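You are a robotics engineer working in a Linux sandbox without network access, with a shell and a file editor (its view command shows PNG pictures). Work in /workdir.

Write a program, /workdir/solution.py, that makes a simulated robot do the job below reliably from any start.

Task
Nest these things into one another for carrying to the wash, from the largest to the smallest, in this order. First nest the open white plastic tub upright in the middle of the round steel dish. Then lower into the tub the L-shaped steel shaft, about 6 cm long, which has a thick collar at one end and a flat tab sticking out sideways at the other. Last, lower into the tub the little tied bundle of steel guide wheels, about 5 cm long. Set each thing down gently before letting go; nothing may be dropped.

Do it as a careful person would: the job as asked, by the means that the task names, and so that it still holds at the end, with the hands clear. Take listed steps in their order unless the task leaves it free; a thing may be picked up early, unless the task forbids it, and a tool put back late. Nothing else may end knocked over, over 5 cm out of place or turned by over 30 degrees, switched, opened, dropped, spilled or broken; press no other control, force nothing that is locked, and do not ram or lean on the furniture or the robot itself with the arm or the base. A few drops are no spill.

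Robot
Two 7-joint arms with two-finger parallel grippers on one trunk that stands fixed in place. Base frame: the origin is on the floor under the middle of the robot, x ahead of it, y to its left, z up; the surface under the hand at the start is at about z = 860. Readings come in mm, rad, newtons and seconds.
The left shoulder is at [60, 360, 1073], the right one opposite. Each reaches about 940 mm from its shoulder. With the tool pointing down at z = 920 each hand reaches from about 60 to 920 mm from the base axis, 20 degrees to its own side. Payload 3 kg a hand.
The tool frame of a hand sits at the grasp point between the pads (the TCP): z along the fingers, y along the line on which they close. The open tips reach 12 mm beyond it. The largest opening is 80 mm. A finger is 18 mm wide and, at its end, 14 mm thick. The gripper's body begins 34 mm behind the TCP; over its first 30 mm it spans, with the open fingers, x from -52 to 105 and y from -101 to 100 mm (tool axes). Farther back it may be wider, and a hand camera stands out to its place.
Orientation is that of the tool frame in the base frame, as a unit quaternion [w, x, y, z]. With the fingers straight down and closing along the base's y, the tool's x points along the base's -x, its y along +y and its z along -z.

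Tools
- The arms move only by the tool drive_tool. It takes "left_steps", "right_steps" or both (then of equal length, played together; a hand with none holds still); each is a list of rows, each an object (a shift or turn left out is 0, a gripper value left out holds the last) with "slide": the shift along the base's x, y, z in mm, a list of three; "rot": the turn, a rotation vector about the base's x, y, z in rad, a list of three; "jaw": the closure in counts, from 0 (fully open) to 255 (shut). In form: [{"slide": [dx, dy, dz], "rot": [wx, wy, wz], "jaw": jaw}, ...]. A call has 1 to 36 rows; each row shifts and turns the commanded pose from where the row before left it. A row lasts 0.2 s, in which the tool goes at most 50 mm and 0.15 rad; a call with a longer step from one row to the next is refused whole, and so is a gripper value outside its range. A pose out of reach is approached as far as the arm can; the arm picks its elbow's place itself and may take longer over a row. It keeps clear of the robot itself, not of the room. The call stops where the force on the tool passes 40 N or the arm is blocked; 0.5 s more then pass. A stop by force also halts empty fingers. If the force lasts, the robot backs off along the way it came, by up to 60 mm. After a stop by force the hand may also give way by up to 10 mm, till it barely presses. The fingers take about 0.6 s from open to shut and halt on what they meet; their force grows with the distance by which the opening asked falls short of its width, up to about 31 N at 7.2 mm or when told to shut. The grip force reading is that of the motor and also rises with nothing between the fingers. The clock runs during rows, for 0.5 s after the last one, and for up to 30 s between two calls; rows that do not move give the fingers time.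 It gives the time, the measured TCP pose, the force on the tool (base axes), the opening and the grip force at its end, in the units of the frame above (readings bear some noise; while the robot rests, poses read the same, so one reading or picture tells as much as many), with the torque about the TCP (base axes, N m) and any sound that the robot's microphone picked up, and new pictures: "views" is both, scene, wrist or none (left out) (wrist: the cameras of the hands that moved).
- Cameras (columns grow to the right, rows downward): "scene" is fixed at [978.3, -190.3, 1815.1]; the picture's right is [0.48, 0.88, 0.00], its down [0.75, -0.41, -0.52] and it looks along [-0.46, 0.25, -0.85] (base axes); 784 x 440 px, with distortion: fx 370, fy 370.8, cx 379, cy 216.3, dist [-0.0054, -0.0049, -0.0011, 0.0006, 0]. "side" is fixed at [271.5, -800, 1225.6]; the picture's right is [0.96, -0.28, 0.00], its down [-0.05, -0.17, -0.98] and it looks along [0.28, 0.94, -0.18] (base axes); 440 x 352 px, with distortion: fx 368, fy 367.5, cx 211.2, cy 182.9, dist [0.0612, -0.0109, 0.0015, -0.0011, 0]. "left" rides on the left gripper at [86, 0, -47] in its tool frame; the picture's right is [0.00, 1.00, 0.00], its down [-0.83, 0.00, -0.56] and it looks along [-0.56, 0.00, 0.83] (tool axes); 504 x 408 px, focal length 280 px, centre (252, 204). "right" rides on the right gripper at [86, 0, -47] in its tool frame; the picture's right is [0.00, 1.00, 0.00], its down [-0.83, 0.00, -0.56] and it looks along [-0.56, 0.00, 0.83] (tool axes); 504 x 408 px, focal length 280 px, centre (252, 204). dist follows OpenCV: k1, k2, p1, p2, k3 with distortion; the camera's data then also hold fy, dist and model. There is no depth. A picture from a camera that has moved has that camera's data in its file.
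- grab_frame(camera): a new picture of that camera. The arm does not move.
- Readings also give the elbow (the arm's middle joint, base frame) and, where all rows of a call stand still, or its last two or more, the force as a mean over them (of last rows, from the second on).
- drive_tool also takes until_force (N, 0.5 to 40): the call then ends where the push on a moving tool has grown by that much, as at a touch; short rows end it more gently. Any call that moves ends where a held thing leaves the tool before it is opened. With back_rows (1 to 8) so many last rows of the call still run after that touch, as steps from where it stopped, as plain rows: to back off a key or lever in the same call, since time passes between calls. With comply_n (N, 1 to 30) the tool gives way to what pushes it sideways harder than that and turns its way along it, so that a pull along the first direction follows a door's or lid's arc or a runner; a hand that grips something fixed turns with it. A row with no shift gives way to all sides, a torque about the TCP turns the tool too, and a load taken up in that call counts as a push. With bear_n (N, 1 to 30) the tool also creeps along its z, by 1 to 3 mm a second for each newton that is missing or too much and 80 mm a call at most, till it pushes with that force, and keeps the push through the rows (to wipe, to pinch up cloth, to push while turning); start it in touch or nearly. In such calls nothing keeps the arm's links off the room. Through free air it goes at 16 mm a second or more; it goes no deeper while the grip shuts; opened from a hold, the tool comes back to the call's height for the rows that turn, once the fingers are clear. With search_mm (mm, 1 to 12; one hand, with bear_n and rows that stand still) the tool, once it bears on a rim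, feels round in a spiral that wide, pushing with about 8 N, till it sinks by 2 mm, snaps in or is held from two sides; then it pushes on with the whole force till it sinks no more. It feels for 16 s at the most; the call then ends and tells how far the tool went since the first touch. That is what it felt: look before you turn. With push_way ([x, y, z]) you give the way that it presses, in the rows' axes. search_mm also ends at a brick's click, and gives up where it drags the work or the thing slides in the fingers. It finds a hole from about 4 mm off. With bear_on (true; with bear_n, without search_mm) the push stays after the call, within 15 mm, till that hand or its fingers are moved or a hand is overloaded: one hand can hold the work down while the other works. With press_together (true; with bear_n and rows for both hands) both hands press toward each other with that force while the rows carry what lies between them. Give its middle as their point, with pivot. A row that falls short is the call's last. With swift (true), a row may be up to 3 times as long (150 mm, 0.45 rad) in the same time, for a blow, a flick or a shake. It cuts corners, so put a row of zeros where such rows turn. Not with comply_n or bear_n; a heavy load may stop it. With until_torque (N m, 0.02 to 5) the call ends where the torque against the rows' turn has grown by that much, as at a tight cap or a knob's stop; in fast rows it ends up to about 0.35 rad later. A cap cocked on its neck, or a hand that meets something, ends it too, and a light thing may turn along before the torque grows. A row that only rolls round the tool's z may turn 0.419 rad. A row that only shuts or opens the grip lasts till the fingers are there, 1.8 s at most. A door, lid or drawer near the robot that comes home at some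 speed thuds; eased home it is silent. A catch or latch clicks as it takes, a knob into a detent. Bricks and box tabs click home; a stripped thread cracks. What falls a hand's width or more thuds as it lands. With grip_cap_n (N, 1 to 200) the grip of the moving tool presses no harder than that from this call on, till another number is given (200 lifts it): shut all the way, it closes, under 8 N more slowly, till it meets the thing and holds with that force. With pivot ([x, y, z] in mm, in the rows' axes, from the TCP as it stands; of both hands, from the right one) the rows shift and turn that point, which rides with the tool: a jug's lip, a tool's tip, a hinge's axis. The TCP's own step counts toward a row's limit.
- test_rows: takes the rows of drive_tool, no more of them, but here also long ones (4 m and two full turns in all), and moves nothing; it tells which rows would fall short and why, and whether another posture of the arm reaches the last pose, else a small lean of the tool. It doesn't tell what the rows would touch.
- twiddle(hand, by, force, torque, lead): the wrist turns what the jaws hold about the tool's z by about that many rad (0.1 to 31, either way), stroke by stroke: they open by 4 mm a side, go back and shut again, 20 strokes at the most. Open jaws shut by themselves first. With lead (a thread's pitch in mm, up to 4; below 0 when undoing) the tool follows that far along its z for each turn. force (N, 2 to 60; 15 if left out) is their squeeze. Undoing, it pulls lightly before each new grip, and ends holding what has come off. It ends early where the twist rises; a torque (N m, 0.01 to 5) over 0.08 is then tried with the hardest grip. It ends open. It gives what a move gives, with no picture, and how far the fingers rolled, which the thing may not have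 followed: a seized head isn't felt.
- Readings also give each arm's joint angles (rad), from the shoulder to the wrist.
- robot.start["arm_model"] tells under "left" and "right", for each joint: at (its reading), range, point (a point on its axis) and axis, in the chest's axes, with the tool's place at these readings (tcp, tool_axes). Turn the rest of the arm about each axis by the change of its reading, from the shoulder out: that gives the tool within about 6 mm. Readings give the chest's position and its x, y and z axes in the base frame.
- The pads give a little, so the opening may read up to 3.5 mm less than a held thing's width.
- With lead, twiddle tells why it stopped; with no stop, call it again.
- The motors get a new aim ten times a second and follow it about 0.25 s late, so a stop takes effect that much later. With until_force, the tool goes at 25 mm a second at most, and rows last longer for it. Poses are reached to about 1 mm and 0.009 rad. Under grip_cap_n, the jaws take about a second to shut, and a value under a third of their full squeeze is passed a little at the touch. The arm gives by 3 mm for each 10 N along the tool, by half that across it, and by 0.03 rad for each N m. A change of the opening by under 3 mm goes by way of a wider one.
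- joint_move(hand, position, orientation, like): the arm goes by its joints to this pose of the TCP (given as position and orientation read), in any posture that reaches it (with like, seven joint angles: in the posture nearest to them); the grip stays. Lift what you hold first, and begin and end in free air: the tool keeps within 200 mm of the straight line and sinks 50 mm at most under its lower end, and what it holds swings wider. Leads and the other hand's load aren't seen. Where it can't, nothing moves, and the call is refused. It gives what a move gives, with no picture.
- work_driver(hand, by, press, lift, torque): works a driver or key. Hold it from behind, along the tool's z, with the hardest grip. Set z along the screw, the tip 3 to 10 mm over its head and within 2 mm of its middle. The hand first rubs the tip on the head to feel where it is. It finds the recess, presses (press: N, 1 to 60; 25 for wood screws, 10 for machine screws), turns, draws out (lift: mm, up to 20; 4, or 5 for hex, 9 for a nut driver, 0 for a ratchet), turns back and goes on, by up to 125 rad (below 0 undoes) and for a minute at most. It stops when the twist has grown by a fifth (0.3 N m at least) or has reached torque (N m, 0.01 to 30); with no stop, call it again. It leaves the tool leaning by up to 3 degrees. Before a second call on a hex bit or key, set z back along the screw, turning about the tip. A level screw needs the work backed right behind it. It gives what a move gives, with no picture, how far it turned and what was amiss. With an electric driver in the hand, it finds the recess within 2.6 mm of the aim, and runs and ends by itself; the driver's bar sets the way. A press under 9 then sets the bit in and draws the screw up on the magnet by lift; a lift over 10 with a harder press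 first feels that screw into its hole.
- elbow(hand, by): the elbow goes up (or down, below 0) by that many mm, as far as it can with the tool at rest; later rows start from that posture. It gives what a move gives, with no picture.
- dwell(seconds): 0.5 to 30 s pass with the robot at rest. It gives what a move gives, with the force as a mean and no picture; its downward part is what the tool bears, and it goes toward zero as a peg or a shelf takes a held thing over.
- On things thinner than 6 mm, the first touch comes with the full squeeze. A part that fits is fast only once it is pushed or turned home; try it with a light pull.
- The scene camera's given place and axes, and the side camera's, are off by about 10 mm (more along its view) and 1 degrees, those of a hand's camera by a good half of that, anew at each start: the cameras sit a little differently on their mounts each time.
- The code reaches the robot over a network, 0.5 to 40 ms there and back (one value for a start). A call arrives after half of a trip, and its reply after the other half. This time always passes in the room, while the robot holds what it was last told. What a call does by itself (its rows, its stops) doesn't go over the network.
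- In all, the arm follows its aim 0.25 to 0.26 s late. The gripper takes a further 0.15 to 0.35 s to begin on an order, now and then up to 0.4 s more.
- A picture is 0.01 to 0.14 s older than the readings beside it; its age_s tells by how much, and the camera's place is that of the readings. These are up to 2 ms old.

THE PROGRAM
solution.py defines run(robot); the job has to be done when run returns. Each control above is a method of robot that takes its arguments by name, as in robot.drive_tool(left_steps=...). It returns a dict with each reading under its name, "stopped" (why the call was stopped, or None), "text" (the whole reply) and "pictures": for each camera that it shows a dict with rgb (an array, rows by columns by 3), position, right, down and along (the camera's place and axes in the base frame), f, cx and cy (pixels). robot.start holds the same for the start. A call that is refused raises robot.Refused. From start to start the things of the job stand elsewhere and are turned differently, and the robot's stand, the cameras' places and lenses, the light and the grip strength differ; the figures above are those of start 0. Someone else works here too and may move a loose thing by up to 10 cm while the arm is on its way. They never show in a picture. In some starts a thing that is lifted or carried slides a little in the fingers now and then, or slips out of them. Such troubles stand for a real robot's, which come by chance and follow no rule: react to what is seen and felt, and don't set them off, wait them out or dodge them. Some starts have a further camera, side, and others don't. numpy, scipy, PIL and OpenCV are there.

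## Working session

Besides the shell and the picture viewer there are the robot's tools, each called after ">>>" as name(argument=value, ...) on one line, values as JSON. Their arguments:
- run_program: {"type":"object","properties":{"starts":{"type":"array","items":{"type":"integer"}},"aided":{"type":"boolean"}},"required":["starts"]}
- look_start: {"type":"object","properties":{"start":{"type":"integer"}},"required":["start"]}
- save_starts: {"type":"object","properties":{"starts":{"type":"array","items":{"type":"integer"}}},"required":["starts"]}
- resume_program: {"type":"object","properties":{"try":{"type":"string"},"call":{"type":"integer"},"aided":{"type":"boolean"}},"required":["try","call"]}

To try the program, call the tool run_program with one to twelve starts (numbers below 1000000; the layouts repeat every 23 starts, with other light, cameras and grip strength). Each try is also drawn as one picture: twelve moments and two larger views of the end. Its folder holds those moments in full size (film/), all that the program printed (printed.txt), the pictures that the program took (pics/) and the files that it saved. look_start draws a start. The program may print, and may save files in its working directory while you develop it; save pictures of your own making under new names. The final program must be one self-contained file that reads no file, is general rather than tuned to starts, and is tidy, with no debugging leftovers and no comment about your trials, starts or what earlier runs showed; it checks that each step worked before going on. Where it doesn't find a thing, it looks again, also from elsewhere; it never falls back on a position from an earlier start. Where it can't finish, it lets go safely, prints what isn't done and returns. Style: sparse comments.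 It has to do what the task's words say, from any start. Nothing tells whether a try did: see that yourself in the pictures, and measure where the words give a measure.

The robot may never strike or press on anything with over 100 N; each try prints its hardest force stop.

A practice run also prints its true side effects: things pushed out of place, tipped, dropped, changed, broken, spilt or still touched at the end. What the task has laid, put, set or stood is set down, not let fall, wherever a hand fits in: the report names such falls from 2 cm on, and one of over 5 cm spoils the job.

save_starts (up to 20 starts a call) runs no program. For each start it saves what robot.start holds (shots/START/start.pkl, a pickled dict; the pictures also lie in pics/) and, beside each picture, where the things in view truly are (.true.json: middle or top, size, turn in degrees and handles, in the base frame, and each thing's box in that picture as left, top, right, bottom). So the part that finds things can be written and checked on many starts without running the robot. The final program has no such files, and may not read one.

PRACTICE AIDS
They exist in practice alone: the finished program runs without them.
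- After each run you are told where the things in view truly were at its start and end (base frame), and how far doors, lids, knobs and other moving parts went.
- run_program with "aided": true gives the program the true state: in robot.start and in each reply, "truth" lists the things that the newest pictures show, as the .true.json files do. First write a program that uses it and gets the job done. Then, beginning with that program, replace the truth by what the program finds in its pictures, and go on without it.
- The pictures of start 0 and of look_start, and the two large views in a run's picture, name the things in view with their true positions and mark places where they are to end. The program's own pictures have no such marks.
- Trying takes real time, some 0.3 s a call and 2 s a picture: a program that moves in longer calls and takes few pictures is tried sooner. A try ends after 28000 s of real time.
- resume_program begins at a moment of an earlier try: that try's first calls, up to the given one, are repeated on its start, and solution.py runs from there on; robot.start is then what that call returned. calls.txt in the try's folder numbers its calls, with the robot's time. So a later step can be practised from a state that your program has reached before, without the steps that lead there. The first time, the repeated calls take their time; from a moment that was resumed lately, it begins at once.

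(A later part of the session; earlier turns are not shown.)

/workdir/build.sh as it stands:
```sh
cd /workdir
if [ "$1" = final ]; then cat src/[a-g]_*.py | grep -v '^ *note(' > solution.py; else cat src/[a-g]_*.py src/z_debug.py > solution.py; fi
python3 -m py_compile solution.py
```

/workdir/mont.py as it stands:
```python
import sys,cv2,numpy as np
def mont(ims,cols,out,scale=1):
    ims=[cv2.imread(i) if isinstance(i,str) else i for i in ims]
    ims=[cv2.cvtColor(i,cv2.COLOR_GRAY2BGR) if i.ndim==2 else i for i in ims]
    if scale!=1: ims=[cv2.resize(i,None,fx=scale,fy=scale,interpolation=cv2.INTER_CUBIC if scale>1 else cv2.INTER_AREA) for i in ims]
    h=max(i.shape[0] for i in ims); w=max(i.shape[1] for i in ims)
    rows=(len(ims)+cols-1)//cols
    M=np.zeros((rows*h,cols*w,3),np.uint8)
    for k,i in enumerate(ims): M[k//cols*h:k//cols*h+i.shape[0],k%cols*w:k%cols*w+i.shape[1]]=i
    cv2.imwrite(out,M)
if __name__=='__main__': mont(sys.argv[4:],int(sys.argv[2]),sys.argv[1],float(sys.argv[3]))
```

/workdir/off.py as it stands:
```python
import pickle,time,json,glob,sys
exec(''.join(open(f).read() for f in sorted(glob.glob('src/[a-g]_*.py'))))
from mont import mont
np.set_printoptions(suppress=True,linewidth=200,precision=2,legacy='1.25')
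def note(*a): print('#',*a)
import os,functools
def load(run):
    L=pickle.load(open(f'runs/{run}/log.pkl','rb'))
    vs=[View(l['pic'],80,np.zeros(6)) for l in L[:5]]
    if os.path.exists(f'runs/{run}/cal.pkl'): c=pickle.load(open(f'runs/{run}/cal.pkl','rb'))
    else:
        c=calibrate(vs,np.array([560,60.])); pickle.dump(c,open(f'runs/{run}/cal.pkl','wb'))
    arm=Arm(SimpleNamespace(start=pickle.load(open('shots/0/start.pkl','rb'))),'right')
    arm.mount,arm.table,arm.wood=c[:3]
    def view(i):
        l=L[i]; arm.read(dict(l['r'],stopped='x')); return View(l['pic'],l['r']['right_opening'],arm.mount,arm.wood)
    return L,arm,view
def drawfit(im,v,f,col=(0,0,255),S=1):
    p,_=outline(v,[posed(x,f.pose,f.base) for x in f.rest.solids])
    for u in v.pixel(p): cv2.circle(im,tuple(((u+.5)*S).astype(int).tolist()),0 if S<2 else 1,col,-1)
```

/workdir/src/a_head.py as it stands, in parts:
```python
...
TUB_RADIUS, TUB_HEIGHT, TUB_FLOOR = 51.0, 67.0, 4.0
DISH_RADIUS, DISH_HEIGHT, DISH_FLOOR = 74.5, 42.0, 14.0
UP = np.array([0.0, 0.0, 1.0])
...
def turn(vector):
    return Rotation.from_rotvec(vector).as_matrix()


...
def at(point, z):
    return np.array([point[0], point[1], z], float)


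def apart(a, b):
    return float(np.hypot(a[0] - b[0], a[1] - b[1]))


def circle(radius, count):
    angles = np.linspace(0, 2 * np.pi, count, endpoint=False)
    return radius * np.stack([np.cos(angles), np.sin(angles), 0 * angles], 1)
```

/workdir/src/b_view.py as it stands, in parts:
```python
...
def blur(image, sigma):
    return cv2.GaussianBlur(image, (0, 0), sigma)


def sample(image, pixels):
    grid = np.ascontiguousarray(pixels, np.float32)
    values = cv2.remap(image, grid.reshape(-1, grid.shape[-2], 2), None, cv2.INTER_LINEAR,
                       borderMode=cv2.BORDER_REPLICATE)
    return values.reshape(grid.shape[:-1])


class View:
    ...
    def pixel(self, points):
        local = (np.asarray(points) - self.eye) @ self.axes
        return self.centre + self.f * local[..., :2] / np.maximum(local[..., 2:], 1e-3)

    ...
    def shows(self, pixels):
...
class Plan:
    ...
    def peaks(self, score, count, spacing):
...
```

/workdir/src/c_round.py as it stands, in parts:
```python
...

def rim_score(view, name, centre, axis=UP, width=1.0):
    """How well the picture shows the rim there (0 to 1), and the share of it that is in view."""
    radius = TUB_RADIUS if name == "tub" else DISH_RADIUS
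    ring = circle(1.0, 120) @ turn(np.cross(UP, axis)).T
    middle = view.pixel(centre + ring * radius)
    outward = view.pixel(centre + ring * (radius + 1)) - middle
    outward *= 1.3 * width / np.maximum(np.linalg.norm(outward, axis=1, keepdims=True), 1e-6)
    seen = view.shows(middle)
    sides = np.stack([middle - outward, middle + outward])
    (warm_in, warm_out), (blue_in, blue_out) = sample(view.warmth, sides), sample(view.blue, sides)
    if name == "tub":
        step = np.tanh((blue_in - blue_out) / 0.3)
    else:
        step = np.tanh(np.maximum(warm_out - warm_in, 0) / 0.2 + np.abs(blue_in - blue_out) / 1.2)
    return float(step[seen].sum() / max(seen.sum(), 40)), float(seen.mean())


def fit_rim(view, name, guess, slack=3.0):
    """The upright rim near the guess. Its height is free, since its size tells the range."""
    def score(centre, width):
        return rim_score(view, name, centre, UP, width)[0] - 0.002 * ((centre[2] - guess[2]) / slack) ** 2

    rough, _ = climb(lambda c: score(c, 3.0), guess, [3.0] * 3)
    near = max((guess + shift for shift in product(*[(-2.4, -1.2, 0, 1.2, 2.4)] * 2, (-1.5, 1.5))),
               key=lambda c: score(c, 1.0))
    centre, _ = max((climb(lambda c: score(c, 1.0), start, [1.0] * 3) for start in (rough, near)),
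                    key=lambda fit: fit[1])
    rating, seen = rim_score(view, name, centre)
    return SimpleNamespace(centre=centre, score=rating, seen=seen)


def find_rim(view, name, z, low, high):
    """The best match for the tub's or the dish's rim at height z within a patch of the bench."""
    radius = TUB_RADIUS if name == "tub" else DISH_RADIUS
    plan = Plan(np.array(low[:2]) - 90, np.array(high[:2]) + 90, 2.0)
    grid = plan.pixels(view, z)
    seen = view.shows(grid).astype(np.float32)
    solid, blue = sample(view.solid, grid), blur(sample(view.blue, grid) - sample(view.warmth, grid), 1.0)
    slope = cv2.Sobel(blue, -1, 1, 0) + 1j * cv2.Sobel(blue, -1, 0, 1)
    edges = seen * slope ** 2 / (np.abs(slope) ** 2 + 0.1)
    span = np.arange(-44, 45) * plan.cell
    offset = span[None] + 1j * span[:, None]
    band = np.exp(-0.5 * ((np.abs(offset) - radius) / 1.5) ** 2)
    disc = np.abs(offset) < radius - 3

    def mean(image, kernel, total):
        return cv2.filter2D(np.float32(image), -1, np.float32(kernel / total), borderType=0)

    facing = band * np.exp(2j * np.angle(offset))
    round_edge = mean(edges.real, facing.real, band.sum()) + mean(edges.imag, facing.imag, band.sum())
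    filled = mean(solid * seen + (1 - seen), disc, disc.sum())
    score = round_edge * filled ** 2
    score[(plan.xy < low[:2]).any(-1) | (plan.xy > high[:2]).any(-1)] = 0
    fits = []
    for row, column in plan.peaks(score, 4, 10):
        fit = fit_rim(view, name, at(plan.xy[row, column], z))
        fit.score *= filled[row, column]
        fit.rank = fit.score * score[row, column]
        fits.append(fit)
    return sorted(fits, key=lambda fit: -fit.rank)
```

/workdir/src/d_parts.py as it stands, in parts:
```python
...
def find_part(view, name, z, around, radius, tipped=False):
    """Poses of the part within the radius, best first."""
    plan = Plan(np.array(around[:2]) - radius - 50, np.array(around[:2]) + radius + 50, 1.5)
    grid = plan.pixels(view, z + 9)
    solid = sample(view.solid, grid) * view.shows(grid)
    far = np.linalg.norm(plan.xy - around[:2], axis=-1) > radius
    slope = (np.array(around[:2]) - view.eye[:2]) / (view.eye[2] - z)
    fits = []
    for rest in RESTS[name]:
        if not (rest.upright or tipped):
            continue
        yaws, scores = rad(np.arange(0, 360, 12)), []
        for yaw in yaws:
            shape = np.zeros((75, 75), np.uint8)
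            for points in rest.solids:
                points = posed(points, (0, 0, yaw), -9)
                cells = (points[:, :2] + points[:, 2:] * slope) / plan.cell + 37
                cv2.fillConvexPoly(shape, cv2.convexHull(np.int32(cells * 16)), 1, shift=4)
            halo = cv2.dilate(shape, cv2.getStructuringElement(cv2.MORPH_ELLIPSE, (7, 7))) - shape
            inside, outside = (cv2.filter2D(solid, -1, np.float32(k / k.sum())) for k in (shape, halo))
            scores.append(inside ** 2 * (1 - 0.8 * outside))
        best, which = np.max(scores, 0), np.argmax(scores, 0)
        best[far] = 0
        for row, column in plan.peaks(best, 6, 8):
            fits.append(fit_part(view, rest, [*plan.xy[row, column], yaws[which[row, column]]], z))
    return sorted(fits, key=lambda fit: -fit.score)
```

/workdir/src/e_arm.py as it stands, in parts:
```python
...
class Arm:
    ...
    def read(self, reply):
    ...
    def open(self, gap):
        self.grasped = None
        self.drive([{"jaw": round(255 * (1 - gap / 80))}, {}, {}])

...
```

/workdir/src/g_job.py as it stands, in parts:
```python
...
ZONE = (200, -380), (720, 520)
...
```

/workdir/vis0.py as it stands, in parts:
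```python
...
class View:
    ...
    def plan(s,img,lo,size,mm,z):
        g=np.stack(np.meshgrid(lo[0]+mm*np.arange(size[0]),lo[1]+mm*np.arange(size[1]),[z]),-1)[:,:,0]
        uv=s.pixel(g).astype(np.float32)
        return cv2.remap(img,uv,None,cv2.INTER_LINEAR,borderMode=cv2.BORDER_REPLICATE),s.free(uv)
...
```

View /workdir/v/a.png

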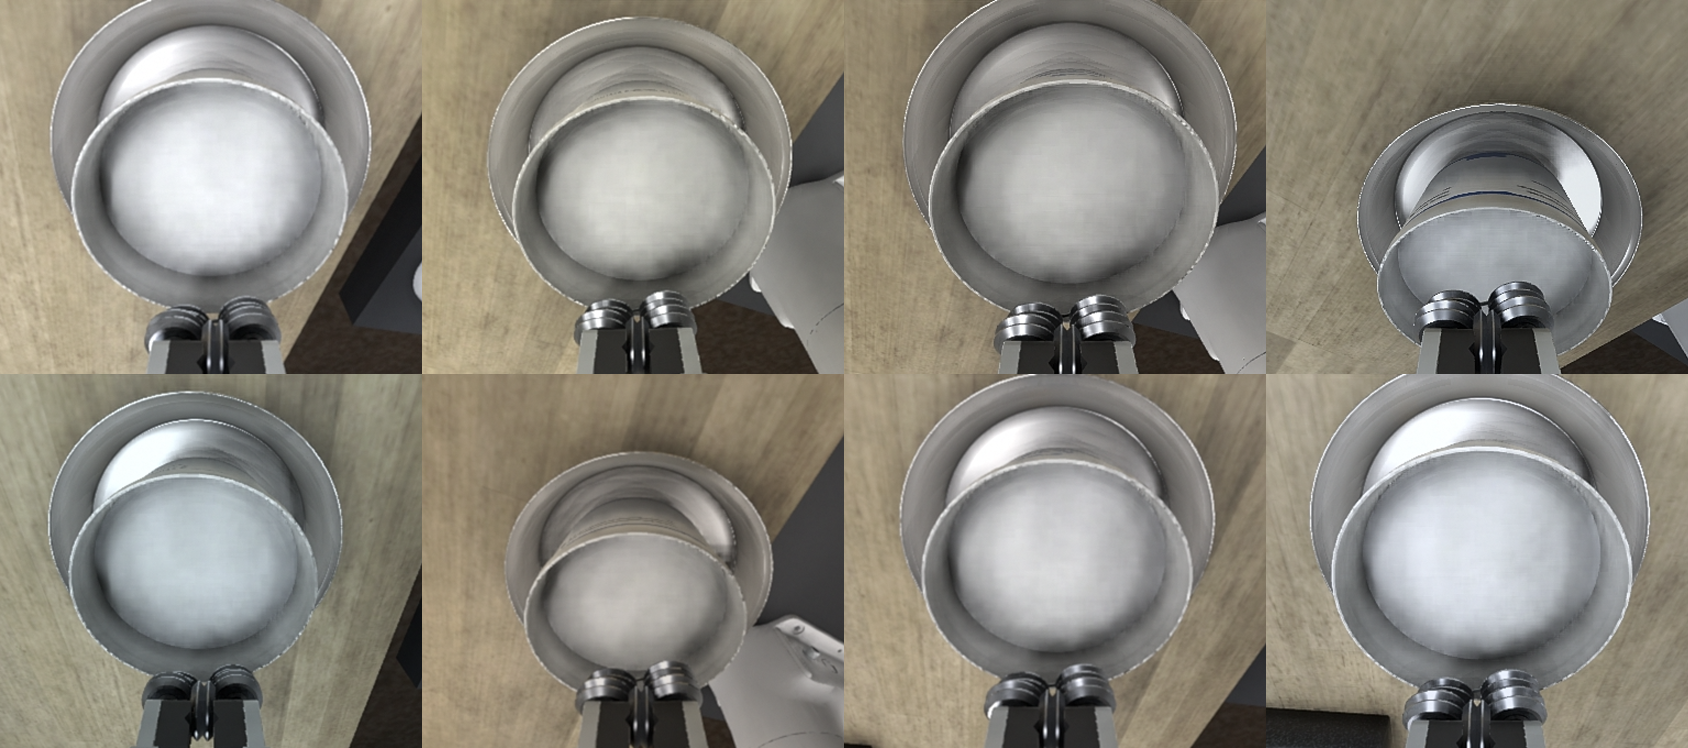

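```bash
cd /workdir; python3 - <<'E'
f='src/c_round.py'
s=open(f).read()
a=s.index("def rim_score"); b=s.index("def fit_rim")
s=s[:a]+'''def rim_score(view, name, centre, axis=UP, width=1.0):
    """How well the picture shows the rim there (0 to 1), and the share of it that is in view."""
    radius = TUB_RADIUS - 0.7 if name == "tub" else DISH_RADIUS
    ring = circle(1.0, 120) @ turn(np.cross(UP, axis)).T
    middle = view.pixel(centre + ring * radius)
    outward = view.pixel(centre + ring * (radius + 1)) - middle
    outward *= 1.3 * width / np.maximum(np.linalg.norm(outward, axis=1, keepdims=True), 1e-6)
    seen = view.shows(middle)
    if name == "tub":
        inner, lip, outer = sample(view.blue, middle + np.multiply.outer([-2, 0, 2], outward))
        value = np.tanh((np.maximum(inner, lip) - outer) / 0.3)
        if width == 1:
            value = 0.5 * value + 0.5 * np.tanh(np.maximum(lip - inner, 0) / 0.15) * (lip > outer - 0.1)
    else:
        sides = np.stack([middle - outward, middle + outward])
        (warm_in, warm_out), (blue_in, blue_out) = sample(view.warmth, sides), sample(view.blue, sides)
        value = np.tanh(np.maximum(warm_out - warm_in, 0) / 0.2 + np.abs(blue_in - blue_out) / 1.2)
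    return float(value[seen].sum() / max(seen.sum(), 40)), float(seen.mean())


'''+s[b:]
open(f,'w').write(s)
E
cat > t11.py <<'E'
exec(open('off.py').read())
from multiprocessing import Pool
import collections
def job(run):
    L,arm,view=load(run); out=[]
    for i,l in enumerate(L):
        k='survey' if i==0 else 'pick' if 'look<pick_tub' in l['tag'] else 'held' if 'past_held<lower' in l['tag'] or l['tag'].startswith('look<lower_part') and l['r']['right_position'][2]>965 and l['r']['right_opening']<21 and l['r']['right_opening']>19 else 'top' if 'off_centre' in l['tag'] or l['tag']=='look<overlook<nest_tub' else None
        if not k or 'tub' not in l['truth']: continue
        v=view(i); c=np.array(l['truth']['tub']['centre'])+UP*33.5
        z=c[2]+arm.table-860
        F=find_rim(v,'tub',z,*(ZONE if k=='survey' else (c[:2]-130+.7,c[:2]+130)))
        tr=[f for f in F if apart(f.centre,c)<(14 if k=='survey' else 5)]; fa=[f for f in F if not any(f is g for g in tr)]
        out.append((k,run,i,max([f.score for f in tr],default=0),max([f.score for f in fa],default=0),max([f.rank for f in tr],default=0),max([f.rank for f in fa],default=0),*((tr[0].centre-c) if tr else [0,0,0])))
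    return out
runs=[os.path.basename(d) for d in sorted(glob.glob('runs/00[89]*')+glob.glob('runs/01*'))]
R=sum(Pool(8).map(job,runs),[])
for k in ('survey','pick','held','top'):
    A=np.array([r[3:] for r in R if r[0]==k]); print(k,len(A),'min',A.min(0),'\n   med',np.median(A,0),'\n   max',A.max(0))
    for r in R:
        if r[0]==k and (r[3]<r[4]+.1 or r[5]<r[6]): print('   bad',r[1:3],np.array(r[3:]))
E
nproc; time OMP_NUM_THREADS=1 python3 t11.py
```

```text
2
survey 14 min [ 0.44  0.27  0.34  0.14 -1.36 -1.31 -4.09] 
   med [ 0.47  0.49  0.4   0.28  0.29 -0.05 -0.21] 
   max [0.58 0.55 0.52 0.34 2.62 1.33 2.48]
   bad ('008_start0', 0) [ 0.47  0.49  0.4   0.32  0.04 -0.1   2.08]
   bad ('008_start1', 0) [ 0.49  0.55  0.41  0.33 -0.3  -0.22 -0.39]
   bad ('008_start10', 0) [ 0.48  0.47  0.38  0.22  0.75  0.01 -0.04]
   bad ('009_start10', 0) [ 0.45  0.49  0.37  0.31  0.98 -0.38 -0.56]
   bad ('009_start13', 0) [ 0.46  0.44  0.39  0.27  2.62  0.04 -4.09]
   bad ('009_start18', 0) [ 0.5   0.5   0.43  0.32  0.36  0.23 -1.17]
   bad ('009_start19', 0) [ 0.44  0.54  0.34  0.33  1.67  0.24 -1.69]
   bad ('009_start6', 0) [ 0.45  0.49  0.4   0.23 -1.23 -0.34  2.48]
   bad ('009_start7', 0) [ 0.45  0.5   0.37  0.3  -1.36  1.33  1.3 ]
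   bad ('009_start8', 0) [ 0.46  0.55  0.4   0.34 -1.13 -0.3   1.78]
pick 29 min [ 0.55  0.    0.3   0.   -0.22 -2.14 -0.95] 
   med [ 0.67  0.17  0.43  0.05  0.25  0.1  -0.03] 
   max [0.79 0.27 0.69 0.08 0.92 1.27 1.29]
held 25 min [ 0.    0.22  0.    0.07 -0.46 -1.31 -0.33] 
   med [0.7  0.42 0.34 0.19 0.41 0.   0.05] 
   max [0.83 0.58 0.44 0.25 2.5  2.65 0.96]
   bad ('009_start13', 25) [ 0.7   0.46  0.21  0.24  0.7  -0.89 -0.32]
   bad ('009_start17', 25) [0.   0.42 0.   0.19 0.   0.   0.  ]
   bad ('009_start6', 25) [0.   0.42 0.   0.22 0.   0.   0.  ]
   bad ('009_start6', 27) [0.   0.42 0.   0.22 0.   0.   0.  ]
   bad ('009_start8', 25) [0.19 0.44 0.06 0.17 1.13 2.65 0.17]
top 21 min [ 0.69  0.29  0.48  0.16 -0.24 -1.61 -1.09] 
   med [ 0.8   0.32  0.62  0.19  0.55  0.12 -0.43] 
   max [0.86 0.38 0.7  0.23 2.1  0.94 0.37]
real	0m47.975s
user	1m26.919s
sys	0m4.272s
```

```bash
cd /workdir; python3 - <<'E'
def sub(f,a,b,cnt=1):
    s=open(f).read(); assert a in s,(f,a); open(f,'w').write(s.replace(a,b,cnt))
f='src/c_round.py'
sub(f,"    return SimpleNamespace(centre=centre, score=rating, seen=seen)","    return SimpleNamespace(centre=centre, score=rating - 0.002 * (centre[2] - guess[2]) ** 2, seen=seen)")
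sub(f,'''    solid, blue = sample(view.solid, grid), blur(sample(view.blue, grid) - sample(view.warmth, grid), 1.0)
''','''    solid = sample(view.solid, grid)
    blue = blur(sample(cv2.dilate(view.blue, np.ones((3, 3))), grid) - sample(view.warmth, grid), 0.7)
''')
sub(f,'''    for row, column in plan.peaks(score, 4, 10):
        fit = fit_rim(view, name, at(plan.xy[row, column], z))
        fit.score *= filled[row, column]
        fit.rank = fit.score * score[row, column]
        fits.append(fit)
    return sorted(fits, key=lambda fit: -fit.rank)
''','''    for place in [plan.xy[cell] for cell in plan.peaks(score, 4, 10)] + [np.add(low[:2], high[:2]) / 2]:
        fit = fit_rim(view, name, at(place, z))
        fit.score *= plan.read(filled, fit.centre[None]).item()
        fit.rank = fit.score * (0.2 + plan.read(score, fit.centre[None]).item())
        fits.append(fit)
    return sorted(fits, key=lambda fit: -fit.rank)
''')
E
sed -i 's/(c\[:2\]-130+.7,c\[:2\]+130)/(c[:2]-130+60,c[:2]+130)/; s/r\[3\]<r\[4\]+.1 or r\[5\]<r\[6\]/r[5]<r[6]*1.2/' t11.py; time OMP_NUM_THREADS=1 python3 t11.py
```

```text
survey 14 min [ 0.4   0.19  0.38  0.11 -1.36 -1.31 -4.09] 
   med [ 0.47  0.35  0.44  0.26  0.34 -0.05 -0.21] 
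   max [0.54 0.49 0.54 0.37 2.62 1.33 2.48]
pick 29 min [ 0.55  0.03  0.42  0.   -0.24 -2.16 -0.95] 
   med [ 0.67  0.13  0.61  0.07  0.22 -0.03 -0.03] 
   max [0.79 0.25 0.84 0.13 0.92 1.24 1.29]
held 25 min [ 0.    0.16  0.    0.09 -0.42 -1.3  -0.34] 
   med [0.7  0.27 0.52 0.18 0.37 0.   0.07] 
   max [0.83 0.57 0.62 0.33 2.52 0.9  0.95]
   bad ('009_start6', 25) [0.   0.25 0.   0.17 0.   0.   0.  ]
   bad ('009_start6', 27) [0.   0.25 0.   0.18 0.   0.   0.  ]
top 21 min [ 0.69  0.25  0.64  0.18 -0.26 -1.61 -1.15] 
   med [ 0.8   0.31  0.8   0.25  0.56  0.13 -0.44] 
   max [0.85 0.34 0.85 0.29 2.09 0.93 0.35]
real	0m31.860s
user	0m59.538s
sys	0m0.659s
```

```bash
cd /workdir; sh build.sh
```

```text
(no output)
```

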